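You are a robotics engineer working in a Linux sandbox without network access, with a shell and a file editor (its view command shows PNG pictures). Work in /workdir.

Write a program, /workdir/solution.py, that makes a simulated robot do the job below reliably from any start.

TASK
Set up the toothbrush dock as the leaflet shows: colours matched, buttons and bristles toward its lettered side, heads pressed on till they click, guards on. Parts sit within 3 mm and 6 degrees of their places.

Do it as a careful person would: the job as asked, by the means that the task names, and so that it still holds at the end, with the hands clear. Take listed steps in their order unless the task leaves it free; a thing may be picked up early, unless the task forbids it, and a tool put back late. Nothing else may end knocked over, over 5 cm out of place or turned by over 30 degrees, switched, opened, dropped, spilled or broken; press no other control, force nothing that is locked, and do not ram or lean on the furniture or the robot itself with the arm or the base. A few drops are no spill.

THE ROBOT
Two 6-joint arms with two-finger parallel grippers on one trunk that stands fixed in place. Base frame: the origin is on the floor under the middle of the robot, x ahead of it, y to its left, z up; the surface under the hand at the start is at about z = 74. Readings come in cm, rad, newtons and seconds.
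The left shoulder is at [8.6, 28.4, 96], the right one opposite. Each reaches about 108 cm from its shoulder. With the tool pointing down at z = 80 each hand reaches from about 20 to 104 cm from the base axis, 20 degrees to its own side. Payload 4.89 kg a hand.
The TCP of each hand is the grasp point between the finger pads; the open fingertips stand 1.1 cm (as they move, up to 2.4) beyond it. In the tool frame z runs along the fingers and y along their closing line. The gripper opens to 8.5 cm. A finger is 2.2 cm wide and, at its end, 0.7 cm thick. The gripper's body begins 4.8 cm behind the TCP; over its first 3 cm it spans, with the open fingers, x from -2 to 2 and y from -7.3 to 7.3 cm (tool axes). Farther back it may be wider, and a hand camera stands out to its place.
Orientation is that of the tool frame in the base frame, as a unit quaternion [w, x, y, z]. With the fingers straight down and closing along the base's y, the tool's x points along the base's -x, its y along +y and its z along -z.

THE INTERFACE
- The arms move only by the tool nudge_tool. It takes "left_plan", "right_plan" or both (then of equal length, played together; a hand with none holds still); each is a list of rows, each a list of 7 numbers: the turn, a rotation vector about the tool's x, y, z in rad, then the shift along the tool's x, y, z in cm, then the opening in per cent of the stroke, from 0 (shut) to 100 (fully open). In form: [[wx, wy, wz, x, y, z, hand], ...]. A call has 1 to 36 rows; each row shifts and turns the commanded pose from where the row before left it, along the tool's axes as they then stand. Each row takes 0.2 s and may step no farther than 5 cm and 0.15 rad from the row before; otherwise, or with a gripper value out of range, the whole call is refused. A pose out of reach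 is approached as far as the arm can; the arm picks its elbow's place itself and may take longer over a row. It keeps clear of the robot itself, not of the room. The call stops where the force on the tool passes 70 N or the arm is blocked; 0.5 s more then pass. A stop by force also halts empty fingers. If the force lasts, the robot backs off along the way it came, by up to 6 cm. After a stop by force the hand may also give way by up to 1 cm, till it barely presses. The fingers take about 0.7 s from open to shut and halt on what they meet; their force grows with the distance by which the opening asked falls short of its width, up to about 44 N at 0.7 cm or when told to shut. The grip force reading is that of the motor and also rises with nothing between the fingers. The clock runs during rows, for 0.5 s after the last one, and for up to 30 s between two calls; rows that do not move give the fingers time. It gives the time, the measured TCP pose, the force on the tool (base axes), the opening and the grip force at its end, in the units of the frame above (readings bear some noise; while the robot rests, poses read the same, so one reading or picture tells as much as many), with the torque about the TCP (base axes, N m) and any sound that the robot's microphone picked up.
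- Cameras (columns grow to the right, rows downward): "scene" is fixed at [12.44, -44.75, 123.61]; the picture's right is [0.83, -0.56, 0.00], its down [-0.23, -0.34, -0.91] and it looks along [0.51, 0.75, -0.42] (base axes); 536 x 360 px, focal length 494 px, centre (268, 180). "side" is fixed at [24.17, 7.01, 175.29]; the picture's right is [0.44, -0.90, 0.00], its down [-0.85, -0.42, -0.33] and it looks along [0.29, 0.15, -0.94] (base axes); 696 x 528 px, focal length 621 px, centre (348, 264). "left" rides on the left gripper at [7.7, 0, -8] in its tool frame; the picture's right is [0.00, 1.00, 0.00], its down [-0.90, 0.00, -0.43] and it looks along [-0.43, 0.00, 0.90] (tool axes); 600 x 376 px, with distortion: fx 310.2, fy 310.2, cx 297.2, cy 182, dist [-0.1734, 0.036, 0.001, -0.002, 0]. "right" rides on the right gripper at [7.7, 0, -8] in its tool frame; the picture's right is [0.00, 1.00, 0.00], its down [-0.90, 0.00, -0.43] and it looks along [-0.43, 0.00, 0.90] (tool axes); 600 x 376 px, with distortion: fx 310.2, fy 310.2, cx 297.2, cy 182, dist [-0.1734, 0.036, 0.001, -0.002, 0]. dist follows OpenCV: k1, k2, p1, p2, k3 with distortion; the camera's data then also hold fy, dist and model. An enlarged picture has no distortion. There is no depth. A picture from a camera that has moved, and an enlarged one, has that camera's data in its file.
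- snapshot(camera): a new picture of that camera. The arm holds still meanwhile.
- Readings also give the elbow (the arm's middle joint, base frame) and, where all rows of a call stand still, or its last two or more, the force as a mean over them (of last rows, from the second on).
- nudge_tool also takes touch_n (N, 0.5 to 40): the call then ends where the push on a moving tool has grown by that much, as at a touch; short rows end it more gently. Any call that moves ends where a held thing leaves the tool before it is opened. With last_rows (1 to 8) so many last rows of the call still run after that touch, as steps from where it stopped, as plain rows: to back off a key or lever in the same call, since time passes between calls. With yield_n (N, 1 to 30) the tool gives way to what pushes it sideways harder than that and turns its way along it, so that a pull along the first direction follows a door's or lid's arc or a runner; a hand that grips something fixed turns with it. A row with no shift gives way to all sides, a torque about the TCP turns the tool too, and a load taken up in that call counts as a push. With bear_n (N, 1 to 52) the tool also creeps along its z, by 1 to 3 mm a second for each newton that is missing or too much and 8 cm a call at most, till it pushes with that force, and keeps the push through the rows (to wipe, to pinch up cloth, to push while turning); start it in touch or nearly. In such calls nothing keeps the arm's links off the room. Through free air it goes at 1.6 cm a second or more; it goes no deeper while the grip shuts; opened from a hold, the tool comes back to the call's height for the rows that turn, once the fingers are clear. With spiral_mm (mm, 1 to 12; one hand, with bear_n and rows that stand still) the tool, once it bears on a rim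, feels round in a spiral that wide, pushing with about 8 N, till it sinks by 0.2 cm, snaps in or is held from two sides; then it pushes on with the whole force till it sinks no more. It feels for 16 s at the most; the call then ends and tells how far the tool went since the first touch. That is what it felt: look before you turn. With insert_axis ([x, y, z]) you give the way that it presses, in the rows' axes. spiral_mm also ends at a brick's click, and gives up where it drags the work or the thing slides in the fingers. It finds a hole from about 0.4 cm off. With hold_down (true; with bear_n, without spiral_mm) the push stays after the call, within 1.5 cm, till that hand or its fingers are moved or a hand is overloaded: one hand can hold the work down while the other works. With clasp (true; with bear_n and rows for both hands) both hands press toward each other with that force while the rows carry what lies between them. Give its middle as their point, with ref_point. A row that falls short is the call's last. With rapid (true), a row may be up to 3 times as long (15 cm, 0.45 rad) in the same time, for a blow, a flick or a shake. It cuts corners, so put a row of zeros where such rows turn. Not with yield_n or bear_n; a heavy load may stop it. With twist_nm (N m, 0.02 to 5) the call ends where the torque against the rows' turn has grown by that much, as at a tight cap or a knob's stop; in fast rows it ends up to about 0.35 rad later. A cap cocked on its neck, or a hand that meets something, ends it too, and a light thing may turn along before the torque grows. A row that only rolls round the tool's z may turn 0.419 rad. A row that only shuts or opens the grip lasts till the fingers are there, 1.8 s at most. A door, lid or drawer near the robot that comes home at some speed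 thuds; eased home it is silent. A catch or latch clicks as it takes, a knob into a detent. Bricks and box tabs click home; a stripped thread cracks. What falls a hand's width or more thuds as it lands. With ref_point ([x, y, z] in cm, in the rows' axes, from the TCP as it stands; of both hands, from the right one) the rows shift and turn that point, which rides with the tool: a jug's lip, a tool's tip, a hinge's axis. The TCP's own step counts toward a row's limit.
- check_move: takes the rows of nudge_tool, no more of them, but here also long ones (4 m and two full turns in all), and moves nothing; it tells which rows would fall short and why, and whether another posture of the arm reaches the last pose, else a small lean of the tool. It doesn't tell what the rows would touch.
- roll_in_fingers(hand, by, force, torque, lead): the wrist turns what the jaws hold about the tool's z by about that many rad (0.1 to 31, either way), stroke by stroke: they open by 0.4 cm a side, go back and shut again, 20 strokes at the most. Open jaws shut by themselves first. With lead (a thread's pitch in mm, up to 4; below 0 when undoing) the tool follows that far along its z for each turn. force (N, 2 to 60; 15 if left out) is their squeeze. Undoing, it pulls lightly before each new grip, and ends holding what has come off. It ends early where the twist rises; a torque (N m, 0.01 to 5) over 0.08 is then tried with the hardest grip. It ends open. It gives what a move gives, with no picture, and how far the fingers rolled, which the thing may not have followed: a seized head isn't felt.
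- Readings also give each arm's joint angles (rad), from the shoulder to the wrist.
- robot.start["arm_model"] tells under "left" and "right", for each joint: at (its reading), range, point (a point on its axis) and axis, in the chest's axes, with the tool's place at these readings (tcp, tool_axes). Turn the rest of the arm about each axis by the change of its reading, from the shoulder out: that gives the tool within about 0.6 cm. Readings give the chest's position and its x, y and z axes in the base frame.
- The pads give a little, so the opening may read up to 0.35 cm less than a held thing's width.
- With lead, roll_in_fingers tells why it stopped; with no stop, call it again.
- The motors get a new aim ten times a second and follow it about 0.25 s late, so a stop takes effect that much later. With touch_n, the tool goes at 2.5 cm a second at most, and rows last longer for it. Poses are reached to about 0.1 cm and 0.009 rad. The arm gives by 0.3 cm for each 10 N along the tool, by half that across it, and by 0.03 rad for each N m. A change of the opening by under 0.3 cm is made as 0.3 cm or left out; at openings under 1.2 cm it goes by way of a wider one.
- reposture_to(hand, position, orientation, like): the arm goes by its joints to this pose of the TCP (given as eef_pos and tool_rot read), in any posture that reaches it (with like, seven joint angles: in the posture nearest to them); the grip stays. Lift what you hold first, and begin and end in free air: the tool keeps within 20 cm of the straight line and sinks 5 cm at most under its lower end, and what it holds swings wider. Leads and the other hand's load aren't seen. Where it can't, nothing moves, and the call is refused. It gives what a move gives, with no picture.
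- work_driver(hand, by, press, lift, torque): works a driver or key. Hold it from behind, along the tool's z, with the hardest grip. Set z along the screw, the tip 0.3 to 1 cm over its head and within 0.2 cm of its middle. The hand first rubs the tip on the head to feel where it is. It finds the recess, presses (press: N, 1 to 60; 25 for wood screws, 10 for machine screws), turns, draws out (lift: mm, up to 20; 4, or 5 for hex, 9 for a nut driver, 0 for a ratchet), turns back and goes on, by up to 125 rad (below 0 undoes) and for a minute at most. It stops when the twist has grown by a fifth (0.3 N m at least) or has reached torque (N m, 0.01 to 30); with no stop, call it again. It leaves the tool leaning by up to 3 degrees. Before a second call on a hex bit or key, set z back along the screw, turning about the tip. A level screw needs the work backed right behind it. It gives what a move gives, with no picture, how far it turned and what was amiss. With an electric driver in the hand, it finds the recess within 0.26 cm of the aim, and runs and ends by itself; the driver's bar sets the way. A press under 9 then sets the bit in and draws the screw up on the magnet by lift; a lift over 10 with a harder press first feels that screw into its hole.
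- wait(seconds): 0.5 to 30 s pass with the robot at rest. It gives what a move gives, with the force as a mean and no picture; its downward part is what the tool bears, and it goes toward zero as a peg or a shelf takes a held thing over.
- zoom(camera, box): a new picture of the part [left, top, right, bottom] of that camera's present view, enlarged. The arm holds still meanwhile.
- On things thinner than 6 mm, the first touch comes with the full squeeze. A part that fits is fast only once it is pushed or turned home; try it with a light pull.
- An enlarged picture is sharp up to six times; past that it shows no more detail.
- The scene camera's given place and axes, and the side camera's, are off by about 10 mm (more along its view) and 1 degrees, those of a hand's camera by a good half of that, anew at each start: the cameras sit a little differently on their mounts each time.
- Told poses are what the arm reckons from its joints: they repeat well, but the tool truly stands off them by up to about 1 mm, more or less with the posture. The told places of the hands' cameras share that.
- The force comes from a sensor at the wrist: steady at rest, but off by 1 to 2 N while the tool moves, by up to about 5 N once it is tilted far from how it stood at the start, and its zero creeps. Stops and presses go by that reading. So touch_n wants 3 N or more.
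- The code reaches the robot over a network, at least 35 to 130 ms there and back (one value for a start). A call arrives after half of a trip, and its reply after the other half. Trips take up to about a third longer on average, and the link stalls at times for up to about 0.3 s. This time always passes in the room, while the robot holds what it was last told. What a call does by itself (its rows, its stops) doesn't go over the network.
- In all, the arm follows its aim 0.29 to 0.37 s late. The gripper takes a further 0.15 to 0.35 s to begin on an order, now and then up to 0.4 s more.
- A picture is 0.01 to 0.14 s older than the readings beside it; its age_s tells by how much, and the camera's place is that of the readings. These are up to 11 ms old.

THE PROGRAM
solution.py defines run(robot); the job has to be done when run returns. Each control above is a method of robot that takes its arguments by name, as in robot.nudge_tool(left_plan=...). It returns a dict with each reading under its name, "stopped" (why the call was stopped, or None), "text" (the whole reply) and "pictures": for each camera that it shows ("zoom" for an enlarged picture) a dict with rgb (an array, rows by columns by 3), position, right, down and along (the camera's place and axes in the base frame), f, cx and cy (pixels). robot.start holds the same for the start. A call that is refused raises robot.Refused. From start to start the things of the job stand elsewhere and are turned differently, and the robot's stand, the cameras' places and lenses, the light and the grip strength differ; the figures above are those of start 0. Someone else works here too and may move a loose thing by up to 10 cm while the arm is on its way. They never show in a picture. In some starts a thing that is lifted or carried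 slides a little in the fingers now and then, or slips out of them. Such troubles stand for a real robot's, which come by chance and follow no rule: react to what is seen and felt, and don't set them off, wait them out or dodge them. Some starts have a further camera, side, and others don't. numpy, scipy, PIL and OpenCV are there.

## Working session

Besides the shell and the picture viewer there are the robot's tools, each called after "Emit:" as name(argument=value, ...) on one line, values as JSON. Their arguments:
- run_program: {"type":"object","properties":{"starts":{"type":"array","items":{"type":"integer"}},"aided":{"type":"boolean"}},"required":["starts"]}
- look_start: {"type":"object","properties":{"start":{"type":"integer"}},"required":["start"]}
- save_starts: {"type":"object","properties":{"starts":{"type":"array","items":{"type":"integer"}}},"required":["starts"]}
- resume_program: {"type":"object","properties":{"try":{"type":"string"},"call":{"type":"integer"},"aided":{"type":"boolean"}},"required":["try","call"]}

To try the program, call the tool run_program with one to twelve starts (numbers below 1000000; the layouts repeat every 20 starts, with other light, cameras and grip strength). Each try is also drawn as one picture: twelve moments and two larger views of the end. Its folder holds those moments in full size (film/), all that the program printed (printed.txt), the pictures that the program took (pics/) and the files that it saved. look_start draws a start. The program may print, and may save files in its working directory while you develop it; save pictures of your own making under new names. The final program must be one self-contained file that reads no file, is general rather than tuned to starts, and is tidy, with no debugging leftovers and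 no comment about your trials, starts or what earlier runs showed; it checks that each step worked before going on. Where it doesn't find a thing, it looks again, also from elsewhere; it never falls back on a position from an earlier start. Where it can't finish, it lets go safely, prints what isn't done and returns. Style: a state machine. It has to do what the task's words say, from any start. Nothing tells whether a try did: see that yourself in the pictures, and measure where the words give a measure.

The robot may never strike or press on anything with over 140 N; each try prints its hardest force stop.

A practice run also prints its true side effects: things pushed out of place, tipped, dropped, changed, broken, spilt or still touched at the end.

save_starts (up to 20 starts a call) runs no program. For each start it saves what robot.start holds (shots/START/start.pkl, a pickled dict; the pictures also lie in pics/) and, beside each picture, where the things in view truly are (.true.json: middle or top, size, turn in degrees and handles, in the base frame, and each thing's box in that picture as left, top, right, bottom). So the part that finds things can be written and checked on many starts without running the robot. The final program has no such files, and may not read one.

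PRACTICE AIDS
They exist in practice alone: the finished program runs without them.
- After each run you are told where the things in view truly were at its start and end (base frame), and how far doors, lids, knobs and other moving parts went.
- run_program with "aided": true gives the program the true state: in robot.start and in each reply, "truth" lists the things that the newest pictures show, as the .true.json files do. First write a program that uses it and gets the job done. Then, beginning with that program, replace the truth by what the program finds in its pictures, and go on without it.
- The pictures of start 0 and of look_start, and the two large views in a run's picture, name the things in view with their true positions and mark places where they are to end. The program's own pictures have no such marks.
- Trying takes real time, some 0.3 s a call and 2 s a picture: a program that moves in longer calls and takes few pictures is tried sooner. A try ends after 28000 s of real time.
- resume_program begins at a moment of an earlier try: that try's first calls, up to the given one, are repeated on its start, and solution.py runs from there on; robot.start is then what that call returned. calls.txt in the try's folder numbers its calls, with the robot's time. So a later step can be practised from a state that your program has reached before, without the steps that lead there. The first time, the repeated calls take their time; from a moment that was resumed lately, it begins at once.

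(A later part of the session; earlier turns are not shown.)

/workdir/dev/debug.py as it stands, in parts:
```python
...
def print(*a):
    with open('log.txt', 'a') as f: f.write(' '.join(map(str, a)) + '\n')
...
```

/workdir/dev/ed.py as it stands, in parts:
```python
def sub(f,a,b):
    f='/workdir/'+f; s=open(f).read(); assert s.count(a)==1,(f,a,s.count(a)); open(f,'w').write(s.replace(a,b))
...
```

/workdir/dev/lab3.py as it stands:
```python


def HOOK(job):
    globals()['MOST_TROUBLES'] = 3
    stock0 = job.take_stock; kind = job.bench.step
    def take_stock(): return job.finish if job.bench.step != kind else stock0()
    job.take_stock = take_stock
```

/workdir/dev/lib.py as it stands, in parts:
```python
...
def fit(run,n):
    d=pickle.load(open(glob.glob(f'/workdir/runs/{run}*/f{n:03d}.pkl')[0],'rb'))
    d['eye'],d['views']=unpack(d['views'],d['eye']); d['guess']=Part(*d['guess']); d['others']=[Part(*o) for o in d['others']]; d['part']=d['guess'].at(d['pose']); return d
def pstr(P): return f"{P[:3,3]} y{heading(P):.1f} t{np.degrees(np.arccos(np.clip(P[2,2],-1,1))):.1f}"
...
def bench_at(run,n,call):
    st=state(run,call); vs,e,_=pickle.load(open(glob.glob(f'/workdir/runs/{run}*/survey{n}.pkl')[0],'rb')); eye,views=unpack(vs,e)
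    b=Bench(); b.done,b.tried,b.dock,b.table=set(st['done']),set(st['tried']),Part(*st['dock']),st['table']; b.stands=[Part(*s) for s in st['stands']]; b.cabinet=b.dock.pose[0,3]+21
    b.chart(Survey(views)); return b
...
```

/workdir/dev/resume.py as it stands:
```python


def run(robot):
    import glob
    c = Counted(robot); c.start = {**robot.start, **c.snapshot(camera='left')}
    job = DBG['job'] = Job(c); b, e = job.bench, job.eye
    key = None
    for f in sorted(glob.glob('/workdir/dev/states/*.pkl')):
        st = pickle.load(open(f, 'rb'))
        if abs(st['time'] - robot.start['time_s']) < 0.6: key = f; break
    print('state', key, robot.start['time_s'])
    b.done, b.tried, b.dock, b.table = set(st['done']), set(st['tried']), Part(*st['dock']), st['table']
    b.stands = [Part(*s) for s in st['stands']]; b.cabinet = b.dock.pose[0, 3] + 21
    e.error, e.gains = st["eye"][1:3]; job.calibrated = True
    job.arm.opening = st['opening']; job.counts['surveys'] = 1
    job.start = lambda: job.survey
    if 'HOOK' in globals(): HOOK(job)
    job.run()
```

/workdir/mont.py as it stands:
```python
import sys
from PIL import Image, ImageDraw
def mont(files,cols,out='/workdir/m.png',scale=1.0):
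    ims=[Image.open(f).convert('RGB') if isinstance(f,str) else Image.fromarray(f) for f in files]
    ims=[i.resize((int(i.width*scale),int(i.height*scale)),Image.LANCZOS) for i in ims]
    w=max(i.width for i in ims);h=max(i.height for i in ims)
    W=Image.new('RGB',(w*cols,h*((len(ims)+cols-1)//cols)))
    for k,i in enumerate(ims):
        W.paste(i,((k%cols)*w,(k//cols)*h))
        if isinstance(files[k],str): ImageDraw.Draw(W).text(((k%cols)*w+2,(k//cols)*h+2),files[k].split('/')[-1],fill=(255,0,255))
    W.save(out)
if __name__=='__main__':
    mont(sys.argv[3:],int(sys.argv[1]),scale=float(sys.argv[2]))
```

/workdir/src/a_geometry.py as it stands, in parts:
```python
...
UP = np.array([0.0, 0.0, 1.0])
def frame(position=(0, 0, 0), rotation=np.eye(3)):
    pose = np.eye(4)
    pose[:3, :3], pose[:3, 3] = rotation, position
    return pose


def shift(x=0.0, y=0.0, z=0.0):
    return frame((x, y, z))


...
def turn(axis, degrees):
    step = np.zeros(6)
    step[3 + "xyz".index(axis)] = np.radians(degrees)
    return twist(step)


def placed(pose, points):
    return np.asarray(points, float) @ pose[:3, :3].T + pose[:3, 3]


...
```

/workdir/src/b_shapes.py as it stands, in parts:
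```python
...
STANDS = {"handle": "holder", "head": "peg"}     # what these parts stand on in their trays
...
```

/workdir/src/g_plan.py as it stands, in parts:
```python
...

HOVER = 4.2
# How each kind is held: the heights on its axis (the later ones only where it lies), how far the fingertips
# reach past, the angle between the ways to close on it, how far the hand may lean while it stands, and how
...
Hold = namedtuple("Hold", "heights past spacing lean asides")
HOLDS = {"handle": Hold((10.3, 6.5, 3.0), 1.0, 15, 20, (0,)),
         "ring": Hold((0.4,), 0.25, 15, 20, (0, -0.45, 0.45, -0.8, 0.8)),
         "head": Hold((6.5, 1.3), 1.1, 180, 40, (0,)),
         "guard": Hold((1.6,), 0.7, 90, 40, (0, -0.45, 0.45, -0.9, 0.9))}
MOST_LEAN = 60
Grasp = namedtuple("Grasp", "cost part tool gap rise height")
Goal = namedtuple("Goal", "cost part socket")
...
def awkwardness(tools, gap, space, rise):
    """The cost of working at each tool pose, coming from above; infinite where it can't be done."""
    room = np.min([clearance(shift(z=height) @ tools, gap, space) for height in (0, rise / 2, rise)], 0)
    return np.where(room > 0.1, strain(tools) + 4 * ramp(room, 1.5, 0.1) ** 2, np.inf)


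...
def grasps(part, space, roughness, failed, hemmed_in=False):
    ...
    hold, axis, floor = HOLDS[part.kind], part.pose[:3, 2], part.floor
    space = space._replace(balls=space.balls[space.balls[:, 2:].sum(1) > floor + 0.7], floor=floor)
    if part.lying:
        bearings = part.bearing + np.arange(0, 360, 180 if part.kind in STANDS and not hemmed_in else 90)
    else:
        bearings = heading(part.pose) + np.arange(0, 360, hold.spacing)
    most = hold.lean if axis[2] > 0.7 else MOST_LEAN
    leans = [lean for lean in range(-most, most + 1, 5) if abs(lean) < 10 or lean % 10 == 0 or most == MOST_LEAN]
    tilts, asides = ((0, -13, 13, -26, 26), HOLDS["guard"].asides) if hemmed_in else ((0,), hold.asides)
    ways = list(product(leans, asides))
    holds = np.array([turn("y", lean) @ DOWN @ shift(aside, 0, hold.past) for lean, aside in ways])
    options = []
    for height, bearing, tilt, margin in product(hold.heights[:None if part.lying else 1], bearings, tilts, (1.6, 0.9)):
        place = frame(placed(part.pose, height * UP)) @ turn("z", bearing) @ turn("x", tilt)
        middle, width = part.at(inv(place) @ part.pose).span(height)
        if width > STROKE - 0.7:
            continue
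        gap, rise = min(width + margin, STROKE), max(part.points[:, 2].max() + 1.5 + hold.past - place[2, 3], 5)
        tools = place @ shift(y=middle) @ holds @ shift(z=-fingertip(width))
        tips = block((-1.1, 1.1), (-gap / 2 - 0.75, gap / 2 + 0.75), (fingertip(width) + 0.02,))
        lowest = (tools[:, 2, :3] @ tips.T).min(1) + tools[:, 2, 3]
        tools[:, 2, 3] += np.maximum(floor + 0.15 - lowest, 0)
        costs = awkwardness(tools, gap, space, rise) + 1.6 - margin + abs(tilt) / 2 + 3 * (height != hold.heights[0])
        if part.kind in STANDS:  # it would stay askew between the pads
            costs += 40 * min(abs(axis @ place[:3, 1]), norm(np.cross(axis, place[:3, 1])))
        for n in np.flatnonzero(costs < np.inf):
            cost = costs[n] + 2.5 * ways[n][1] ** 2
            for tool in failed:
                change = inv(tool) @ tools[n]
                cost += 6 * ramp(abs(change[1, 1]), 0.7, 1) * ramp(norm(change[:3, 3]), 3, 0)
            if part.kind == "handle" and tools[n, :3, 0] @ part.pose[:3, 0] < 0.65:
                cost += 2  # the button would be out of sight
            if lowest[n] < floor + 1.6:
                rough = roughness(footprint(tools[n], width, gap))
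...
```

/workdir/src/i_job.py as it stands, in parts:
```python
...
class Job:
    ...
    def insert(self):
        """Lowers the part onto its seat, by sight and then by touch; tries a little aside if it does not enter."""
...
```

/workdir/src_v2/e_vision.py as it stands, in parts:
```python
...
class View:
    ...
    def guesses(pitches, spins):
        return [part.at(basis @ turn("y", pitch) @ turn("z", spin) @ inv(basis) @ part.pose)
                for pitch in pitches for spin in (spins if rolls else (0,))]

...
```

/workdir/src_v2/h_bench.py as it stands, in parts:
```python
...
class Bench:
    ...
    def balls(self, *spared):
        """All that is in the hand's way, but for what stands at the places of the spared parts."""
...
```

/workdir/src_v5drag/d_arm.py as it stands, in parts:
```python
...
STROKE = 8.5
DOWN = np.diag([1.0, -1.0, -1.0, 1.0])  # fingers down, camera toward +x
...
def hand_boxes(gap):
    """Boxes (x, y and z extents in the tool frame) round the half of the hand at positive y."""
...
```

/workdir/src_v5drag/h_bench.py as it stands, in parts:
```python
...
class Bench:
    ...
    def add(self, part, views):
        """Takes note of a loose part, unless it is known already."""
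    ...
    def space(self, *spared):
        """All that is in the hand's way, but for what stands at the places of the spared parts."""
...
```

```bash
cd /workdir && cat > dev/t34.py <<'E'
import sys; sys.path.insert(0,'/workdir/dev')
from lib import *
b=bench_at('035_start40',3,248); b.done|={('head','orange'),('head','purple')}
f=fit('038_start40',43); b.add(f['part'],f['views']); part=f['part']
for g in b.guesses.values(): g.clear()
sp=b.space(part); sp=sp._replace(balls=sp.balls[sp.balls[:, 2:].sum(1) > part.floor + 0.7], floor=part.floor)
print(part.bearing,pstr(b.dock.pose))
for br,lean in ((90,15),(90,25),(90,35),(270,-15),(270,-25),(270,-35),(270,-45)):
    t=frame(placed(part.pose,3.8*UP))@turn('z',part.bearing+br)@turn('y',lean)@DOWN@shift(.9*np.sign(lean),0,.5-1.38); t[2,3]+=.3
    B=hand_boxes(8.5); l=placed(inv(t),sp.balls[:,:3]); l[:,1]=abs(l[:,1]); l=l[:,None]
    d=norm(np.maximum(np.maximum(B[...,0]-l,l-B[...,1]),0),axis=2)-sp.balls[:,3:]; i,j=np.unravel_index(d.argmin(),d.shape); print(br,lean,t[:3,0],t[:3,2],d.min().round(2),'ball',sp.balls[i],'box',j)
E
python3 dev/t34.py
```

```text
175.48619390661472 [53.059 22.297 77.644] y-93.2 t0.0
90 15 [-0.076 -0.963 -0.259] [ 0.02   0.258 -0.966] 0.34 ball [53.632 18.66  75.244  1.   ] box 0
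90 25 [-0.071 -0.903 -0.423] [ 0.033  0.421 -0.906] 0.31 ball [53.632 18.66  75.244  1.   ] box 0
90 35 [-0.064 -0.817 -0.574] [ 0.045  0.572 -0.819] 0.28 ball [53.632 18.66  75.244  1.   ] box 0
270 -15 [0.076 0.963 0.259] [ 0.02   0.258 -0.966] -1.4 ball [56.054 22.131 83.977  1.4  ] box 8
270 -25 [0.071 0.903 0.423] [ 0.033  0.421 -0.906] -1.4 ball [56.054 22.131 85.266  1.4  ] box 8
270 -35 [0.064 0.817 0.574] [ 0.045  0.572 -0.819] -0.08 ball [56.054 22.131 86.555  1.4  ] box 8
270 -45 [0.056 0.705 0.707] [ 0.056  0.705 -0.707] 0.27 ball [53.632 18.66  75.244  1.   ] box 0
```

```bash
cd /workdir && python3 - <<'E'
exec(open('dev/ed.py').read())
sub('src/g_plan.py','''        if width > STROKE - 0.7:
            continue
''','''        skew = min(abs(axis @ place[:3, 1]), norm(np.cross(axis, place[:3, 1]))) * (part.kind in STANDS)
        if width > STROKE - 0.7 or width * skew > 0.85:
            continue
''')
sub('src/g_plan.py','''        costs = awkwardness(tools, gap, space, rise) + 1.6 - margin + abs(tilt) / 2 + 3 * (height != hold.heights[0])
        if part.kind in STANDS:  # it would stay askew between the pads
            costs += 40 * min(abs(axis @ place[:3, 1]), norm(np.cross(axis, place[:3, 1])))
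''','''        costs = (awkwardness(tools, gap, space, rise) + 1.6 - margin + abs(tilt) / 2 + 40 * skew
                 + 3 * (height != hold.heights[0]))
''')
E
sed -i '/sp=b.space/,$d' dev/t32.py; python3 dev/t32.py; ./build.sh dev/debug.py dev/resume.py dev/lab3.py
```

```text
[62.144 16.441 75.259] y-127.4 t96.2 0 (np.float64(-3.785), np.float64(7.57))
None 5.299229860305786
[62.143 16.44  74.91 ] y-101.1 t92.1 4 (np.float64(-3.785), np.float64(7.57))
21.0 8.5 6.5 [58.318 15.904 76.01 ] [ 0.056  0.705 -0.707] [ 0.997 -0.079  0.   ] [-0.187  3.771  1.369]
21.7 8.495863328496537 6.5 [58.318 15.904 76.01 ] [ 0.056  0.705 -0.707] [ 0.997 -0.079  0.   ] [-0.187  3.771  1.369]
24.0 8.5 1.3 [58.318 15.904 76.01 ] [ 0.056  0.705 -0.707] [ 0.997 -0.079  0.   ] [-0.187  3.771  1.369]
24.7 8.495863328496537 1.3 [58.318 15.904 76.01 ] [ 0.056  0.705 -0.707] [ 0.997 -0.079  0.   ] [-0.187  3.771  1.369]
(np.float64(82.13577755205944), '[58.318 15.904 76.01 ] y85.5 t45.0') 6.099243879318237
```

Emit:
resume_program(try="026_start40", call=361, aided=true)

```text
start 40: the program ran to its end; ended at 1921 s after 354 calls; force stops 0; side effects: none; picture: runs/039_start40/film.png
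truly, at the start (base frame, cm): toothbrush dock middle [53.1, 22.4, 75.8], turned -3.0 degrees; blue toothbrush handle middle [59.2, 48.6, 82.7], turned -96.0 degrees; blue marker ring middle [46.8, 53.5, 75.0], turned -128.0 degrees; bristle guard middle [60.2, -3.5, 75.7], turned -143.0 degrees; green toothbrush handle middle [60.3, 59.7, 82.7], turned -96.0 degrees; green marker ring middle [56.0, 53.3, 75.0], turned -102.0 degrees; bristle guard middle [51.9, 2.4, 75.7], turned 1.0 degrees; orange toothbrush handle middle [58.6, 43.0, 82.7], turned -96.0 degrees; orange marker ring middle [58.4, 71.8, 74.4], turned -109.0 degrees; bristle guard middle [55.1, -5.6, 75.7], turned -169.0 degrees; purple toothbrush handle middle [59.8, 54.1, 82.7], turned -96.0 degrees; purple marker ring middle [51.5, 52.8, 75.0], turned 138.0 degrees; bristle guard middle [60.1, 2.9, 75.7], turned -58.0 degrees; brush head middle [64.5, 3.7, 78.4], turned -89.0 degrees; brush head middle [64.7, -1.7, 78.4], turned -89.0 degrees; brush head middle [64.8, -7.1, 78.4], turned -89.0 degrees
truly, at the end (base frame, cm): toothbrush dock middle [53.1, 22.4, 75.8], turned -3.0 degrees; blue toothbrush handle middle [44.0, 22.9, 83.3], turned -4.0 degrees; blue marker ring middle [44.0, 22.9, 89.1], turned -134.0 degrees; bristle guard middle [60.2, -3.5, 75.7], turned -143.0 degrees; green toothbrush handle middle [50.1, 22.6, 83.3], turned -5.0 degrees; green marker ring middle [50.1, 22.6, 89.1], turned -105.0 degrees; bristle guard middle [51.9, 2.4, 75.7], turned 1.0 degrees; orange toothbrush handle middle [56.1, 22.3, 83.3], turned -4.0 degrees; orange marker ring middle [56.1, 22.2, 89.1], turned -174.0 degrees; bristle guard middle [55.1, -5.6, 75.7], turned -169.0 degrees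; purple toothbrush handle middle [62.1, 22.0, 83.3], turned -4.0 degrees; purple marker ring middle [62.1, 22.0, 89.1], turned 104.0 degrees; bristle guard middle [60.1, 2.9, 75.7], turned -58.0 degrees; brush head middle [56.1, 22.1, 93.3], turned -3.0 degrees; brush head middle [62.1, 21.8, 93.3], turned -3.0 degrees; brush head middle [50.1, 22.4, 93.3], turned -3.0 degrees
```

```bash
cd /workdir && r=$(ls -d runs/* | tail -1); echo $r; cut -c1-150 $r/log.txt | grep -v "recognise.*BAD" | grep -v "held head\|in tool\|measure_seat\|^\[.*\(approach\|pick\|carry\|insert\|press\|put_down\)" | tail -n +42 | head -60
```

```text
runs/039_start40
   #30 approach head [62.08 16.6  74.98] y-113.2 t93.6 d[-0.06  0.01 -0.  ] e0.75 ev161 | T[ 0.07  0.08 -0.15] y-4 t93
   gap 7.63 held [-0.69  3.78 -1.39] y-0.3 t90.0
   to None [61.76 74.77 75.48] y-94.5 t90.0 cost 53.8
   stop stopped in row 29 (left hand): the force on the tool changed by as much as  [57.85, 74.27, 75.84] [-0.5, 0.3, 2.1]
[176 t1434 cpu202] take_stock
   #31 recognise head [61.66 75.01 75.06] y176.8 t94.5 d[-0.01  0.06 -0.06] e0.75 ev348 | T[-0.02  0.12 -0.15] y-4 t94
   #32 recognise head [61.67 75.   75.02] y-173.3 t94.5 d[-0.    0.06 -0.11] e0.71 ev481 | T[-0.03  0.11 -0.11] y-4 t94
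[182 t1455 cpu219] choose
   head cost 37.0 gap 2.8 tool [54.2  75.5  76.62] y-3.8 t50.0 rel [3.58 0.   6.76]
   #33 approach head [61.59 74.96 75.02] y-173.4 t94.5 d[-0.07 -0.04 -0.  ] e0.77 ev196 | T[ 0.04  0.16 -0.11] y-4 t94
   gap 1.19 held [ 3.6   0.   -6.83] y-0.0 t44.6
   to None [58.   75.21 74.04] y-93.1 t0.0 cost 27.3
   stop stopped in row 24 (left hand): the force on the tool changed by as much as  [57.87, 72.94, 81.42] [0.0, 1.1, 3.2]
[199 t1515 cpu225] take_stock
   #34 recognise head [57.89 75.23 74.09] y-91.5 t0.0 d[-0.08  0.07  0.05] e0.57 ev159 | T[ 0.01 -0.03 -0.08] y-93 t0
[204 t1529 cpu227] choose
   head cost 0.6 gap 2.8 tool [57.89 75.23 81.9 ] y-91.5 t0.0 rel [ 0.   -0.    7.81]
   #35 approach head [57.86 75.21 74.09] y-92.1 t0.0 d[-0.03 -0.02 -0.  ] e0.81 ev122 | T[ 0.04 -0.01 -0.08] y-93 t0
   gap 1.19 held [ 0.05  0.   -7.85] y-0.0 t0.2
   to orange [56.05 22.17 89.54] y-93.1 t0.0 cost 0.4
   seated tool 97.41803121283819
   stop stopped in row 18 (left hand): the force on the tool changed by as much as  [56.2, 22.29, 98.7] [-1.1, 1.1, 1.4]
   heard snap [56.25, 22.29, 97.43] [-2.1, 1.8, 28.1]
[237 t1587 cpu229] take_stock
[237 t1587 cpu229] choose
   head cost 79.5 gap 3.1 tool [67.05  7.41 77.49] y40.5 t35.0 rel [ 1.09 -0.    1.99]
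   #40 approach head [68.64  8.69 76.49] y130.5 t99.0 d[ 0.03 -0.04 -0.  ] e0.86 ev176 | T[ 0.02  0.06 -0.27] y-50 t99
   gap 1.48 held [ 1.03  0.   -2.01] y89.8 t64.0
   to None [59.43 78.47 75.48] y160.5 t90.0 cost 60.2
   stop stopped in row 26 (left hand): the force on the tool changed by as much as  [59.03, 76.78, 76.67] [-0.7, 0.7, 2.2]
[256 t1655 cpu237] take_stock
   #41 recognise head [59.5  78.45 74.92] y161.1 t91.2 d[-0.08 -0.07  0.11] e0.78 ev325 | T[-0.01  0.04 -0.2 ] y-19 t92
   #42 recognise head [59.5  78.45 74.92] y161.2 t91.2 d[-0.09 -0.07  0.11] e0.72 ev434 | T[-0.    0.03 -0.19] y-19 t92
[263 t1682 cpu258] choose
   head cost 36.9 gap 3.1 tool [56.72 71.48 76.68] y71.2 t50.0 rel [3.46 0.38 6.88]
   #43 approach head [59.52 78.43 74.92] y161.2 t91.2 d[ 0.03 -0.02 -0.  ] e0.84 ev164 | T[-0.03  0.05 -0.19] y-19 t92
   gap 1.51 held [ 3.5  -0.38 -6.89] y90.0 t41.3
   to None [58.   75.21 74.04] y-93.1 t0.0 cost 26.6
   stop stopped in row 24 (left hand): the force on the tool changed by as much as  [56.1, 75.02, 81.54] [-2.3, 1.7, 2.8]
[280 t1739 cpu260] take_stock
   #44 recognise head [58.14 75.17 74.07] y-91.5 t0.0 d[ 0.09 -0.13  0.02] e0.57 ev163 | T[-0.04  0.04 -0.05] y-93 t0
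[284 t1745 cpu262] choose
   head cost 0.6 gap 2.8 tool [58.14 75.17 81.88] y-91.5 t0.0 rel [-0.   -0.    7.81]
   #45 approach head [58.08 75.22 74.07] y-91.8 t0.0 d[-0.06  0.05 -0.  ] e0.83 ev122 | T[ 0.02 -0.02 -0.05] y-93 t0
   gap 1.19 held [-0.01  0.   -7.89] y-0.0 t0.1
   to green [50.06 22.49 89.54] y-93.1 t0.0 cost 0.4
   seated tool 97.46408279320119
   stop stopped in row 21 (left hand): the force on the tool changed by as much as  [50.17, 22.54, 98.05] [-1.0, 0.9, 1.7]
   heard snap [50.26, 22.51, 97.6] [-2.1, 1.6, 19.6]
[312 t1798 cpu263] take_stock
[312 t1798 cpu263] search_dock
   #50 search_dock head [62.27 18.31 77.72] y-89.1 t0.2 d[20.53 -2.11  0.08] e0.53 ev266 | T[-0.16  3.68 11.79] y-93 t0
   #51 search_dock head [51.52 18.64 74.84] y-139.9 t90.0 d[12.3  -1.88 -3.6 ] e0.00 ev0 BAD | T[ 0.81  3.6  18.65] y-93 t0
   #52 search_dock head [40.01 21.01 74.62] y-129.6 t35.6 d[3.29 6.36 1.33] e0.13 ev14 BAD | T[ 8.54  0.03 15.52] y-93 t0
[321 t1818 cpu340] take_stock
   #53 recognise head [62.35 18.34 77.65] y-90.5 t0.0 d[ 0.09  0.02 -0.07] e0.64 ev221 | T[-0.25  3.66 11.86] y-93 t0
[326 t1865 cpu344] choose
   head cost 9.5 gap 2.8 tool [62.35 17.89 85.38] y-90.5 t20.0 rel [ 2.22 -0.    7.42]
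   #54 approach head [62.3  18.43 77.65] y-90.3 t0.0 d[-0.05  0.09  0.  ] e0.65 ev106 | T[-0.2   3.57 11.86] y-93 t0
   gap 1.19 held [ 2.19  0.   -7.34] y0.0 t20.1
```

```bash
cd /workdir && tail -8 runs/039_start40/log.txt | cut -c1-150; python3 - <<'E'
exec(open('dev/ed.py').read())
sub('src/g_plan.py','''    tilts, asides = ((0, -13, 13, -26, 26), HOLDS["guard"].asides) if hemmed_in else ((0,), hold.asides)
    ways = list(product(leans, asides))
''','''    ways, tilts = list(product(leans, ASIDES if hemmed_in else hold.asides)), TILTS if hemmed_in else (0,)
''')
sub('src/g_plan.py','''         "guard": Hold((1.6,), 0.7, 90, 40, (0, -0.45, 0.45, -0.9, 0.9))}
MOST_LEAN = 60
''','''         "guard": Hold((1.6,), 0.7, 90, 40, ASIDES)}
''')
sub('src/g_plan.py','''HOVER = 4.2
''','''HOVER, MOST_LEAN = 4.2, 60
ASIDES, TILTS = (0, -0.45, 0.45, -0.9, 0.9), (0, -13, 13, -26, 26)
''')
E
./build.sh; awk 'length>120' solution.py; python3 -m pyflakes solution.py 2>&1 | head; python3 - <<'E'
import re
s=open('/workdir/solution.py').read()
for n in set(re.findall(r'^\s*(?:def|class) (\w+)',s,re.M))|set(re.findall(r'^([A-Z_]+)\b',s,re.M)):
    if len(re.findall(r'\b'+n+r'\b',s))<2: print('unused',n)
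E
md5sum solution.py; wc -l solution.py; rm -rf src_v5; cp -r src src_v5; df -h /workdir | tail -1
```

```text
   stop stopped in row 22 (left hand): the force on the tool changed by as much as  [44.11, 22.32, 97.83] [-0.1, 1.5, 1.7]
[342 t1906 cpu345] press
   heard snap [44.1, 22.3, 97.2] [-1.2, 1.7, 18.2]
[353 t1919 cpu345] finish
Not done: the guard at the blue socket is not in its place.
Not done: the guard at the green socket is not in its place.
Not done: the guard at the orange socket is not in its place.
Not done: the guard at the purple socket is not in its place.
python3.13: No module named pyflakes
unused __str__
4e0fe668075f25d2df6f539651a6786b  solution.py
1862 solution.py
/dev/vda        252G   18G   64G  22% /
```

Emit:
run_program(starts=[108,109,110,111,112,113,114,115], aided=false)

```text
start 108: the program ran to its end; ended at 1615 s after 778 calls; force stops 0; side effects: none; picture: runs/040_start108/film.png
truly, at the start (base frame, cm): toothbrush dock middle [57.3, 14.3, 75.8], turned -114.0 degrees; blue toothbrush handle middle [67.8, 39.7, 82.7], turned -90.0 degrees; blue marker ring middle [54.6, 36.2, 75.0], turned 115.0 degrees; bristle guard middle [53.4, -13.7, 75.7], turned -3.0 degrees; green toothbrush handle middle [67.8, 50.9, 82.7], turned -90.0 degrees; green marker ring middle [61.7, 34.2, 75.0], turned 51.0 degrees; bristle guard middle [55.2, -24.8, 75.7], turned 135.0 degrees; orange toothbrush handle middle [67.8, 34.1, 82.7], turned -90.0 degrees; orange marker ring middle [47.2, 47.4, 74.4], turned 0.0 degrees; bristle guard middle [59.5, -8.3, 75.7], turned 92.0 degrees; purple toothbrush handle middle [67.8, 45.3, 82.7], turned -90.0 degrees; purple marker ring middle [60.1, 39.1, 75.0], turned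 59.0 degrees; bristle guard middle [52.0, -19.3, 75.7], turned -57.0 degrees; brush head middle [65.2, -8.4, 78.4], turned -101.0 degrees; brush head middle [64.2, -13.7, 78.4], turned -101.0 degrees; brush head middle [63.2, -19.0, 78.4], turned -101.0 degrees
truly, at the end (base frame, cm): toothbrush dock middle [57.3, 14.3, 75.8], turned -114.0 degrees; blue toothbrush handle middle [61.0, 22.6, 83.3], turned -113.0 degrees; blue marker ring middle [61.0, 22.6, 89.1], turned 91.0 degrees; bristle guard middle [60.7, 22.7, 96.2], turned 66.0 degrees; green toothbrush handle middle [58.5, 17.1, 83.3], turned -112.0 degrees; green marker ring middle [58.5, 17.0, 89.1], turned 71.0 degrees; bristle guard middle [55.7, 11.7, 96.2], turned 66.0 degrees; orange toothbrush handle middle [56.1, 11.6, 83.3], turned -114.0 degrees; orange marker ring middle [56.1, 11.5, 89.1], turned -39.0 degrees; bristle guard middle [58.2, 17.1, 96.1], turned 65.0 degrees; purple toothbrush handle middle [53.6, 6.1, 83.3], turned -113.0 degrees; purple marker ring middle [53.7, 6.1, 89.1], turned 20.0 degrees; bristle guard middle [53.3, 6.2, 96.2], turned -114.0 degrees; brush head middle [53.5, 6.1, 93.3], turned -114.0 degrees; brush head middle [58.3, 17.1, 93.3], turned -115.0 degrees; brush head middle [60.8, 22.7, 93.3], turned -114.0 degrees
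pick: the fingers did not close on the purple ring
carry: stopped in row 16 (left hand): the held thing left the tool; the commanded pose is now the measured one

start 109: the program ran to its end; ended at 1237 s after 557 calls; force stops 0; side effects: none; picture: runs/040_start109/film.png
truly, at the start (base frame, cm): toothbrush dock middle [67.3, 19.0, 75.8], turned 151.0 degrees; blue toothbrush handle middle [72.8, 44.7, 82.7], turned -90.0 degrees; blue marker ring middle [76.3, 51.2, 75.0], turned 2.0 degrees; bristle guard middle [67.8, -3.7, 75.7], turned -167.0 degrees; green toothbrush handle middle [72.8, 55.9, 82.7], turned -90.0 degrees; green marker ring middle [64.8, 43.1, 75.0], turned -28.0 degrees; bristle guard middle [60.3, -2.5, 75.7], turned 12.0 degrees; orange toothbrush handle middle [72.8, 39.1, 82.7], turned -90.0 degrees; orange marker ring middle [59.5, 55.8, 75.0], turned 28.0 degrees; bristle guard middle [67.0, -11.3, 75.7], turned -153.0 degrees; purple toothbrush handle middle [72.8, 50.3, 82.7], turned -90.0 degrees; purple marker ring middle [68.4, 38.3, 75.0], turned 18.0 degrees; bristle guard middle [60.7, -19.5, 75.7], turned -161.0 degrees; brush head middle [72.1, -1.4, 78.4], turned -90.0 degrees; brush head middle [72.1, -6.8, 78.4], turned -90.0 degrees; brush head middle [72.1, -12.2, 78.4], turned -90.0 degrees
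truly, at the end (base frame, cm): toothbrush dock middle [67.3, 19.0, 75.8], turned 151.0 degrees; blue toothbrush handle middle [75.2, 14.6, 83.3], turned 150.0 degrees; blue marker ring middle [75.3, 14.6, 89.1], turned -28.0 degrees; bristle guard middle [75.4, 15.0, 96.2], turned 150.0 degrees; green toothbrush handle middle [70.0, 17.5, 83.3], turned 150.0 degrees; green marker ring middle [70.0, 17.5, 89.1], turned -42.0 degrees; bristle guard middle [70.1, 17.8, 96.2], turned -29.0 degrees; orange toothbrush handle middle [64.7, 20.5, 83.3], turned 150.0 degrees; orange marker ring middle [64.7, 20.5, 89.1], turned 13.0 degrees; bristle guard middle [59.7, 23.7, 96.2], turned -29.0 degrees; purple toothbrush handle middle [59.5, 23.4, 83.3], turned 151.0 degrees; purple marker ring middle [59.5, 23.4, 89.1], turned 48.0 degrees; bristle guard middle [64.8, 20.8, 96.2], turned 151.0 degrees; brush head middle [75.3, 14.8, 93.3], turned 151.0 degrees; brush head middle [64.8, 20.7, 93.3], turned 150.0 degrees; brush head middle [70.1, 17.7, 93.3], turned 151.0 degrees

start 110: the program ran to its end; ended at 1413 s after 638 calls; force stops 0; side effects: none; picture: runs/040_start110/film.png
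truly, at the start (base frame, cm): toothbrush dock middle [63.1, 14.8, 75.8], turned 169.0 degrees; blue toothbrush handle middle [66.1, 44.7, 82.7], turned -90.0 degrees; blue marker ring middle [53.2, 40.5, 75.0], turned -7.0 degrees; bristle guard middle [52.4, -14.8, 75.7], turned -94.0 degrees; green toothbrush handle middle [66.1, 55.9, 82.7], turned -90.0 degrees; green marker ring middle [52.7, 49.0, 75.0], turned -153.0 degrees; bristle guard middle [60.7, -12.1, 75.7], turned 26.0 degrees; orange toothbrush handle middle [66.1, 39.1, 82.7], turned -90.0 degrees; orange marker ring middle [60.4, 61.0, 74.4], turned -73.0 degrees; bristle guard middle [56.6, -14.3, 75.7], turned -3.0 degrees; purple toothbrush handle middle [66.1, 50.3, 82.7], turned -90.0 degrees; purple marker ring middle [58.9, 48.6, 75.0], turned -19.0 degrees; bristle guard middle [56.6, -0.8, 75.7], turned -17.0 degrees; brush head middle [67.6, -2.5, 78.4], turned -101.0 degrees; brush head middle [66.5, -7.8, 78.4], turned -101.0 degrees; brush head middle [65.5, -13.1, 78.4], turned -101.0 degrees
truly, at the end (base frame, cm): toothbrush dock middle [63.1, 14.8, 75.8], turned 169.0 degrees; blue toothbrush handle middle [72.0, 13.1, 83.3], turned 168.0 degrees; blue marker ring middle [72.0, 13.1, 89.1], turned -18.0 degrees; bristle guard middle [54.4, 16.9, 96.2], turned 169.0 degrees; green toothbrush handle middle [66.1, 14.3, 83.3], turned 168.0 degrees; green marker ring middle [66.1, 14.3, 89.1], turned -164.0 degrees; bristle guard middle [66.2, 14.6, 96.2], turned -11.0 degrees; orange toothbrush handle middle [60.2, 15.3, 83.3], turned 168.0 degrees; orange marker ring middle [60.2, 15.3, 89.1], turned -159.0 degrees; bristle guard middle [72.1, 13.5, 96.2], turned -11.0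 degrees; purple toothbrush handle middle [54.2, 16.5, 83.3], turned 169.0 degrees; purple marker ring middle [54.3, 16.5, 89.1], turned -58.0 degrees; bristle guard middle [60.2, 15.8, 96.2], turned -11.0 degrees; brush head middle [54.3, 16.7, 93.3], turned 169.0 degrees; brush head middle [60.2, 15.5, 93.3], turned 169.0 degrees; brush head middle [66.1, 14.5, 93.3], turned 169.0 degrees

start 111: the program ran to its end; ended at 1209 s after 545 calls; force stops 0; side effects: none; picture: runs/040_start111/film.png
truly, at the start (base frame, cm): toothbrush dock middle [62.8, 15.3, 75.8], turned 140.0 degrees; blue toothbrush handle middle [72.8, 39.7, 82.7], turned -90.0 degrees; blue marker ring middle [61.4, 32.9, 75.0], turned 169.0 degrees; bristle guard middle [65.6, -23.8, 75.7], turned -27.0 degrees; green toothbrush handle middle [72.8, 50.9, 82.7], turned -90.0 degrees; green marker ring middle [67.2, 42.9, 75.0], turned 25.0 degrees; bristle guard middle [75.5, -15.4, 75.7], turned -118.0 degrees; orange toothbrush handle middle [72.8, 34.1, 82.7], turned -90.0 degrees; orange marker ring middle [54.0, 54.0, 74.4], turned 49.0 degrees; bristle guard middle [65.4, -16.1, 75.7], turned -76.0 degrees; purple toothbrush handle middle [72.8, 45.3, 82.7], turned -90.0 degrees; purple marker ring middle [67.9, 31.6, 75.0], turned -9.0 degrees; bristle guard middle [59.8, -19.5, 75.7], turned 25.0 degrees; brush head middle [72.8, -7.9, 78.4], turned -96.0 degrees; brush head middle [72.2, -13.3, 78.4], turned -96.0 degrees; brush head middle [71.6, -18.6, 78.4], turned -96.0 degrees
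truly, at the end (base frame, cm): toothbrush dock middle [62.8, 15.3, 75.8], turned 140.0 degrees; blue toothbrush handle middle [69.8, 9.5, 83.3], turned 140.0 degrees; blue marker ring middle [69.8, 9.5, 89.1], turned 69.0 degrees; bristle guard middle [70.1, 9.7, 96.2], turned -40.0 degrees; green toothbrush handle middle [65.2, 13.4, 83.3], turned 140.0 degrees; green marker ring middle [65.2, 13.4, 89.1], turned 14.0 degrees; bristle guard middle [60.8, 17.5, 96.2], turned -40.0 degrees; orange toothbrush handle middle [60.5, 17.2, 83.3], turned 140.0 degrees; orange marker ring middle [60.5, 17.3, 89.1], turned 37.0 degrees; bristle guard middle [56.1, 21.3, 96.2], turned -40.0 degrees; purple toothbrush handle middle [55.9, 21.0, 83.3], turned 140.0 degrees; purple marker ring middle [55.9, 21.1, 89.1], turned 57.0 degrees; bristle guard middle [65.5, 13.7, 96.2], turned -40.0 degrees; brush head middle [69.9, 9.7, 93.3], turned 140.0 degrees; brush head middle [65.3, 13.5, 93.3], turned 140.0 degrees; brush head middle [60.7, 17.4, 93.3], turned 140.0 degrees

start 112: the program ran to its end; ended at 1236 s after 549 calls; force stops 0; side effects: none; picture: runs/040_start112/film.png
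truly, at the start (base frame, cm): toothbrush dock middle [60.7, 13.8, 75.8], turned -4.0 degrees; blue toothbrush handle middle [67.8, 44.7, 82.7], turned -90.0 degrees; blue marker ring middle [62.2, 40.3, 75.0], turned -18.0 degrees; bristle guard middle [56.3, -6.3, 75.7], turned 180.0 degrees; green toothbrush handle middle [67.8, 55.9, 82.7], turned -90.0 degrees; green marker ring middle [66.3, 33.6, 74.4], turned -84.0 degrees; bristle guard middle [63.6, -19.6, 75.7], turned 166.0 degrees; orange toothbrush handle middle [67.8, 39.1, 82.7], turned -90.0 degrees; orange marker ring middle [49.4, 60.7, 74.4], turned 130.0 degrees; bristle guard middle [70.5, -13.4, 75.7], turned 11.0 degrees; purple toothbrush handle middle [67.8, 50.3, 82.7], turned -90.0 degrees; purple marker ring middle [59.1, 46.1, 75.0], turned 73.0 degrees; bristle guard middle [60.4, -8.4, 75.7], turned -165.0 degrees; brush head middle [64.4, -1.6, 78.4], turned -81.0 degrees; brush head middle [65.2, -6.9, 78.4], turned -81.0 degrees; brush head middle [66.0, -12.3, 78.4], turned -81.0 degrees
truly, at the end (base frame, cm): toothbrush dock middle [60.7, 13.8, 75.8], turned -4.0 degrees; blue toothbrush handle middle [51.7, 14.4, 83.3], turned -5.0 degrees; blue marker ring middle [51.6, 14.5, 89.1], turned -36.0 degrees; bristle guard middle [57.6, 13.7, 96.2], turned 176.0 degrees; green toothbrush handle middle [57.7, 14.1, 83.3], turned -4.0 degrees; green marker ring middle [57.7, 14.1, 89.1], turned 168.0 degrees; bristle guard middle [69.7, 12.8, 96.2], turned 177.0 degrees; orange toothbrush handle middle [63.7, 13.6, 83.3], turned -5.0 degrees; orange marker ring middle [63.7, 13.5, 89.1], turned 96.0 degrees; bristle guard middle [51.7, 14.0, 96.2], turned -4.0 degrees;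 purple toothbrush handle middle [69.7, 13.2, 83.3], turned -5.0 degrees; purple marker ring middle [69.7, 13.3, 89.1], turned 54.0 degrees; bristle guard middle [63.6, 13.2, 96.2], turned 176.0 degrees; brush head middle [69.7, 13.0, 93.3], turned -3.0 degrees; brush head middle [63.7, 13.4, 93.3], turned -4.0 degrees; brush head middle [57.6, 13.8, 93.3], turned -4.0 degrees

start 113: the program ran to its end; ended at 1559 s after 646 calls; force stops 0; side effects: none; picture: runs/040_start113/film.png
truly, at the start (base frame, cm): toothbrush dock middle [60.0, 31.5, 75.8], turned 138.0 degrees; blue toothbrush handle middle [67.8, 54.7, 82.7], turned -90.0 degrees; blue marker ring middle [61.5, 51.4, 75.0], turned 49.0 degrees; bristle guard middle [51.9, 3.2, 74.9], turned 179.0 degrees; green toothbrush handle middle [67.8, 65.9, 82.7], turned -90.0 degrees; green marker ring middle [61.5, 55.7, 75.0], turned 96.0 degrees; bristle guard middle [63.2, 6.7, 75.7], turned 42.0 degrees; orange toothbrush handle middle [67.8, 49.1, 82.7], turned -90.0 degrees; orange marker ring middle [63.0, 72.9, 74.4], turned -106.0 degrees; bristle guard middle [63.8, -10.8, 75.7], turned 42.0 degrees; purple toothbrush handle middle [67.8, 60.3, 82.7], turned -90.0 degrees; purple marker ring middle [58.3, 47.2, 75.0], turned -52.0 degrees; bristle guard middle [62.4, -4.3, 75.7], turned 125.0 degrees; brush head middle [69.1, 6.8, 78.4], turned -92.0 degrees; brush head middle [68.9, 1.4, 78.4], turned -92.0 degrees; brush head middle [68.6, -4.0, 78.4], turned -92.0 degrees
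truly, at the end (base frame, cm): toothbrush dock middle [60.0, 31.5, 75.8], turned 138.0 degrees; blue toothbrush handle middle [66.7, 25.5, 83.3], turned 138.0 degrees; blue marker ring middle [66.7, 25.6, 89.1], turned 52.0 degrees; bristle guard middle [62.5, 29.9, 96.2], turned 138.0 degrees; green toothbrush handle middle [62.2, 29.6, 83.3], turned 139.0 degrees; green marker ring middle [62.2, 29.6, 89.1], turned 53.0 degrees; bristle guard middle [53.5, 37.8, 96.2], turned 138.0 degrees; orange toothbrush handle middle [57.7, 33.6, 83.3], turned 137.0 degrees; orange marker ring middle [57.8, 33.6, 89.1], turned 168.0 degrees; bristle guard middle [58.0, 33.8, 96.2], turned 138.0 degrees; purple toothbrush handle middle [53.3, 37.6, 83.3], turned 138.0 degrees; purple marker ring middle [53.3, 37.6, 89.1], turned -155.0 degrees; bristle guard middle [66.9, 25.8, 96.1], turned 138.0 degrees; brush head middle [66.8, 25.7, 93.3], turned 138.0 degrees; brush head middle [62.3, 29.7, 93.3], turned 138.0 degrees; brush head middle [57.9, 33.7, 93.3], turned 138.0 degrees
take_stock: no head is found

start 114: the program ran to its end; ended at 1320 s after 601 calls; force stops 0; side effects: none; picture: runs/040_start114/film.png
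truly, at the start (base frame, cm): toothbrush dock middle [55.6, 18.7, 75.8], turned -166.0 degrees; blue toothbrush handle middle [57.8, 39.7, 82.7], turned -90.0 degrees; blue marker ring middle [52.3, 32.4, 75.0], turned 17.0 degrees; bristle guard middle [52.1, -19.2, 75.7], turned 84.0 degrees; green toothbrush handle middle [57.8, 50.9, 82.7], turned -90.0 degrees; green marker ring middle [45.8, 44.9, 75.0], turned 122.0 degrees; bristle guard middle [45.1, -17.5, 75.7], turned -113.0 degrees; orange toothbrush handle middle [57.8, 34.1, 82.7], turned -90.0 degrees; orange marker ring middle [48.4, 57.8, 74.4], turned -28.0 degrees; bristle guard middle [52.1, -25.0, 75.7], turned -49.0 degrees; purple toothbrush handle middle [57.8, 45.3, 82.7], turned -90.0 degrees; purple marker ring middle [52.2, 42.5, 75.0], turned -93.0 degrees; bristle guard middle [48.0, -7.9, 75.7], turned 38.0 degrees; brush head middle [57.1, -6.4, 78.4], turned -90.0 degrees; brush head middle [57.1, -11.8, 78.4], turned -90.0 degrees; brush head middle [57.1, -17.2, 78.4], turned -90.0 degrees
truly, at the end (base frame, cm): toothbrush dock middle [55.6, 18.7, 75.8], turned -166.0 degrees; blue toothbrush handle middle [64.3, 20.8, 83.3], turned -166.0 degrees; blue marker ring middle [64.3, 20.9, 89.1], turned 92.0 degrees; bristle guard middle [64.3, 21.2, 96.2], turned -166.0 degrees; green toothbrush handle middle [58.5, 19.4, 83.3], turned -166.0 degrees; green marker ring middle [58.5, 19.4, 89.1], turned 76.0 degrees; bristle guard middle [52.6, 18.5, 96.2], turned -166.0 degrees; orange toothbrush handle middle [52.6, 18.0, 83.3], turned -167.0 degrees; orange marker ring middle [52.6, 18.0, 89.1], turned -90.0 degrees; bristle guard middle [58.5, 19.8, 96.2], turned -166.0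 degrees; purple toothbrush handle middle [46.8, 16.5, 83.3], turned -166.0 degrees; purple marker ring middle [46.8, 16.5, 89.1], turned -109.0 degrees; bristle guard middle [46.7, 16.9, 96.2], turned 13.0 degrees; brush head middle [58.4, 19.6, 93.3], turned -166.0 degrees; brush head middle [64.3, 21.0, 93.3], turned -166.0 degrees; brush head middle [46.7, 16.7, 93.3], turned -167.0 degrees
pick: the fingers did not close on the guard

start 115: the program ran to its end; ended at 2261 s after 1031 calls; force stops 0; side effects: brush ring purple on the floor; picture: runs/040_start115/film.png
truly, at the start (base frame, cm): toothbrush dock middle [64.9, 9.8, 75.8], turned -178.0 degrees; blue toothbrush handle middle [67.8, 39.7, 82.7], turned -90.0 degrees; blue marker ring middle [54.4, 34.5, 75.0], turned -113.0 degrees; bristle guard middle [59.9, -13.4, 75.7], turned 130.0 degrees; green toothbrush handle middle [67.8, 50.9, 82.7], turned -90.0 degrees; green marker ring middle [64.1, 38.7, 75.0], turned 179.0 degrees; bristle guard middle [60.5, -18.3, 75.7], turned 59.0 degrees; orange toothbrush handle middle [67.8, 34.1, 82.7], turned -90.0 degrees; orange marker ring middle [56.1, 60.4, 74.4], turned 60.0 degrees; bristle guard middle [64.2, -13.1, 75.7], turned -24.0 degrees; purple toothbrush handle middle [67.8, 45.3, 82.7], turned -90.0 degrees; purple marker ring middle [51.7, 40.2, 74.4], turned 37.0 degrees; bristle guard middle [60.9, -22.9, 75.7], turned 11.0 degrees; brush head middle [70.1, -7.1, 78.4], turned -100.0 degrees; brush head middle [69.2, -12.4, 78.4], turned -100.0 degrees; brush head middle [68.3, -17.7, 78.4], turned -100.0 degrees
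truly, at the end (base frame, cm): toothbrush dock middle [64.9, 9.8, 75.8], turned -178.0 degrees; blue toothbrush handle middle [73.9, 10.1, 83.3], turned -178.0 degrees; blue marker ring middle [73.9, 10.1, 89.1], turned -126.0 degrees; bristle guard middle [59.9, -13.4, 75.7], turned 130.0 degrees; green toothbrush handle middle [67.9, 10.0, 83.3], turned -178.0 degrees; green marker ring middle [67.9, 10.0, 89.1], turned 151.0 degrees; bristle guard middle [60.5, -18.3, 75.7], turned 59.0 degrees; orange toothbrush handle middle [61.9, 9.8, 83.3], turned -178.0 degrees; orange marker ring middle [61.9, 9.7, 89.1], turned 32.0 degrees; bristle guard middle [64.2, -13.1, 75.7], turned -24.0 degrees; purple toothbrush handle middle [55.9, 9.5, 83.3], turned -179.0 degrees; purple marker ring middle [-63.4, -262.8, 0.9], turned -109.0 degrees; bristle guard middle [60.9, -22.9, 75.7], turned 11.0 degrees; brush head middle [70.1, -7.1, 78.4], turned -100.0 degrees; brush head middle [69.2, -12.4, 78.4], turned -100.0 degrees; brush head middle [68.3, -17.7, 78.4], turned -100.0 degrees
carry: stopped in row 14 (left hand): the held thing left the tool; the commanded pose is now the measured one
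take_stock: no ring is found
take_stock: no ring is found
take_stock: no ring is found
take_stock: no ring is found
take_stock: no ring is found
take_stock: no ring is found
take_stock: no ring is found
take_stock: no ring is found
take_stock: no ring is found
take_stock: no ring is found
take_stock: no ring is found
take_stock: no ring is found
take_stock: no ring is found
take_stock: no ring is found
take_stock: no ring is found
take_stock: no ring is found
take_stock: no ring is found
Not done: the guard at the blue socket is not in its place.
Not done: the guard at the green socket is not in its place.
Not done: the guard at the orange socket is not in its place.
Not done: the guard at the purple socket is not in its place.
Not done: the head at the blue socket is not in its place.
Not done: the head at the green socket is not in its place.
Not done: the head at the orange socket is not in its place.
Not done: the head at the purple socket is not in its place.
Not done: the ring at the purple socket is not in its place.
```

```bash
cd /workdir
for r in runs/0{1[3-9],2[0-4]}_start*; do f=$r/log.txt; [ -f $f ] || f=$r/printed.txt; grep -H -B3 "stop.*left the tool\|INJECTED" $f 2>/dev/null | grep "left the tool\|INJECTED" | sed 's/stopped in row/row/; s/(left hand): the held thing left the tool[^[]*//' | cut -c6-140; done | head -70; ls runs/040_start113/pics | wc -l
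```

```text
015_start17/printed.txt:   stop row 3 [62.65, 33.31, 81.5] [-0.3, 0.1, -0.5]
015_start17/printed.txt:pick: row 3 
019_start1/printed.txt:   INJECTED drop of purple handle at [ 60.59  42.6  102.5 ]
019_start1/printed.txt:   INJECTED drop of blue ring at [59.31 31.39 93.73]
019_start1/printed.txt:   INJECTED drop of head at [64.25 -7.16 89.32]
019_start1/printed.txt:   INJECTED drop of guard at [ 50.22 -21.43  93.96]
019_start2/printed.txt:   INJECTED drop of blue handle at [ 72.98  42.17 102.49]
019_start2/printed.txt:   INJECTED drop of green ring at [66.28 41.24 85.46]
019_start2/printed.txt:   INJECTED drop of head at [ 72.34  -1.78 104.05]
019_start2/printed.txt:   INJECTED drop of guard at [75.62 -4.47 83.42]
019_start3/printed.txt:   INJECTED drop of green handle at [ 60.95  46.14 102.35]
019_start6/printed.txt:   INJECTED drop of purple handle at [57.83 45.41 96.79]
019_start6/printed.txt:   INJECTED drop of blue ring at [62.8  22.46 93.85]
019_start6/printed.txt:   INJECTED drop of head at [ 58.5  -11.75 103.9 ]
020_start12/printed.txt:   stop row 3 [62.19, 40.34, 82.22] [-0.4, 0.3, -0.9]
020_start12/printed.txt:pick: row 3 
020_start12/printed.txt:   stop row 8 [66.29, -12.11, 107.85] [-0.4, -0.4, -1.0]
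020_start12/printed.txt:carry: row 8 
020_start12/printed.txt:   stop row 8 [62.85, -5.07, 108.0] [-0.6, 0.0, 0.0]
020_start12/printed.txt:survey: row 8 
021_start14/log.txt:   INJECTED drop of blue handle at [57.74 39.78 96.52]
021_start14/log.txt:   INJECTED drop of green ring at [45.8  44.97 90.5 ]
021_start14/log.txt:   INJECTED drop of head at [ 60.02  -1.1  104.13]
021_start14/log.txt:   INJECTED drop of guard at [ 57.75  -3.87 101.89]
021_start15/log.txt:   INJECTED drop of purple handle at [67.83 45.31 99.09]
021_start15/log.txt:   INJECTED drop of orange ring at [59.9  27.57 95.8 ]
021_start15/log.txt:   INJECTED drop of head at [ 64.27   5.19 104.14]
021_start3/log.txt:   INJECTED drop of blue handle at [ 60.2   37.36 104.35]
021_start3/log.txt:   INJECTED drop of blue ring at [52.83 29.25 95.82]
021_start3/log.txt:   INJECTED drop of head at [ 61.58  -6.61 104.06]
021_start3/log.txt:   INJECTED drop of guard at [ 55.53  -1.23 101.75]
021_start6/log.txt:   INJECTED drop of purple handle at [57.76 45.42 96.42]
021_start6/log.txt:   INJECTED drop of blue ring at [62.7  22.41 95.9 ]
021_start6/log.txt:   INJECTED drop of head at [ 58.53 -11.74 104.12]
021_start6/log.txt:   INJECTED drop of guard at [ 45.89  -5.66 101.92]
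022_start32/log.txt:   stop row 7 [62.0, 40.14, 97.94] [0.6, 0.1, 0.2]
022_start32/log.txt:carry: row 7 
022_start37/log.txt:   stop row 8 [67.3, 40.44, 108.0] [0.4, -0.2, -0.4]
022_start37/log.txt:carry: row 8 
022_start37/log.txt:   stop row 8 [69.64, -8.08, 85.47] [-0.3, -0.3, -1.0]
022_start37/log.txt:pick: row 8 
023_start19/log.txt:   stop row 5 [67.85, 55.27, 94.71] [0.0, 0.0, -0.4]
023_start19/log.txt:pick: row 5 
023_start19/log.txt:   stop row 8 [62.58, 0.86, 80.96] [-0.2, 0.2, -0.5]
023_start19/log.txt:pick: row 8 
023_start25/log.txt:   stop row 15 [65.66, -9.56, 104.16] [0.5, -0.6, 0.9]
023_start25/log.txt:carry: row 15 
023_start28/log.txt:   stop row 11 [62.85, 24.77, 107.96] [0.5, 1.2, 0.6]
023_start28/log.txt:carry: row 11 
023_start30/log.txt:   stop row 12 [57.59, 39.0, 98.03] [0.4, 0.6, 0.6]
023_start30/log.txt:carry: row 12 
024_start29/log.txt:   stop row 9 [67.08, -11.25, 103.94] [0.2, -0.1, 0.0]
024_start29/log.txt:carry: row 9 
024_start32/log.txt:   stop row 6 [59.19, 46.21, 97.5] [0.0, 0.0, -0.5]
024_start32/log.txt:carry: row 6 
382
```

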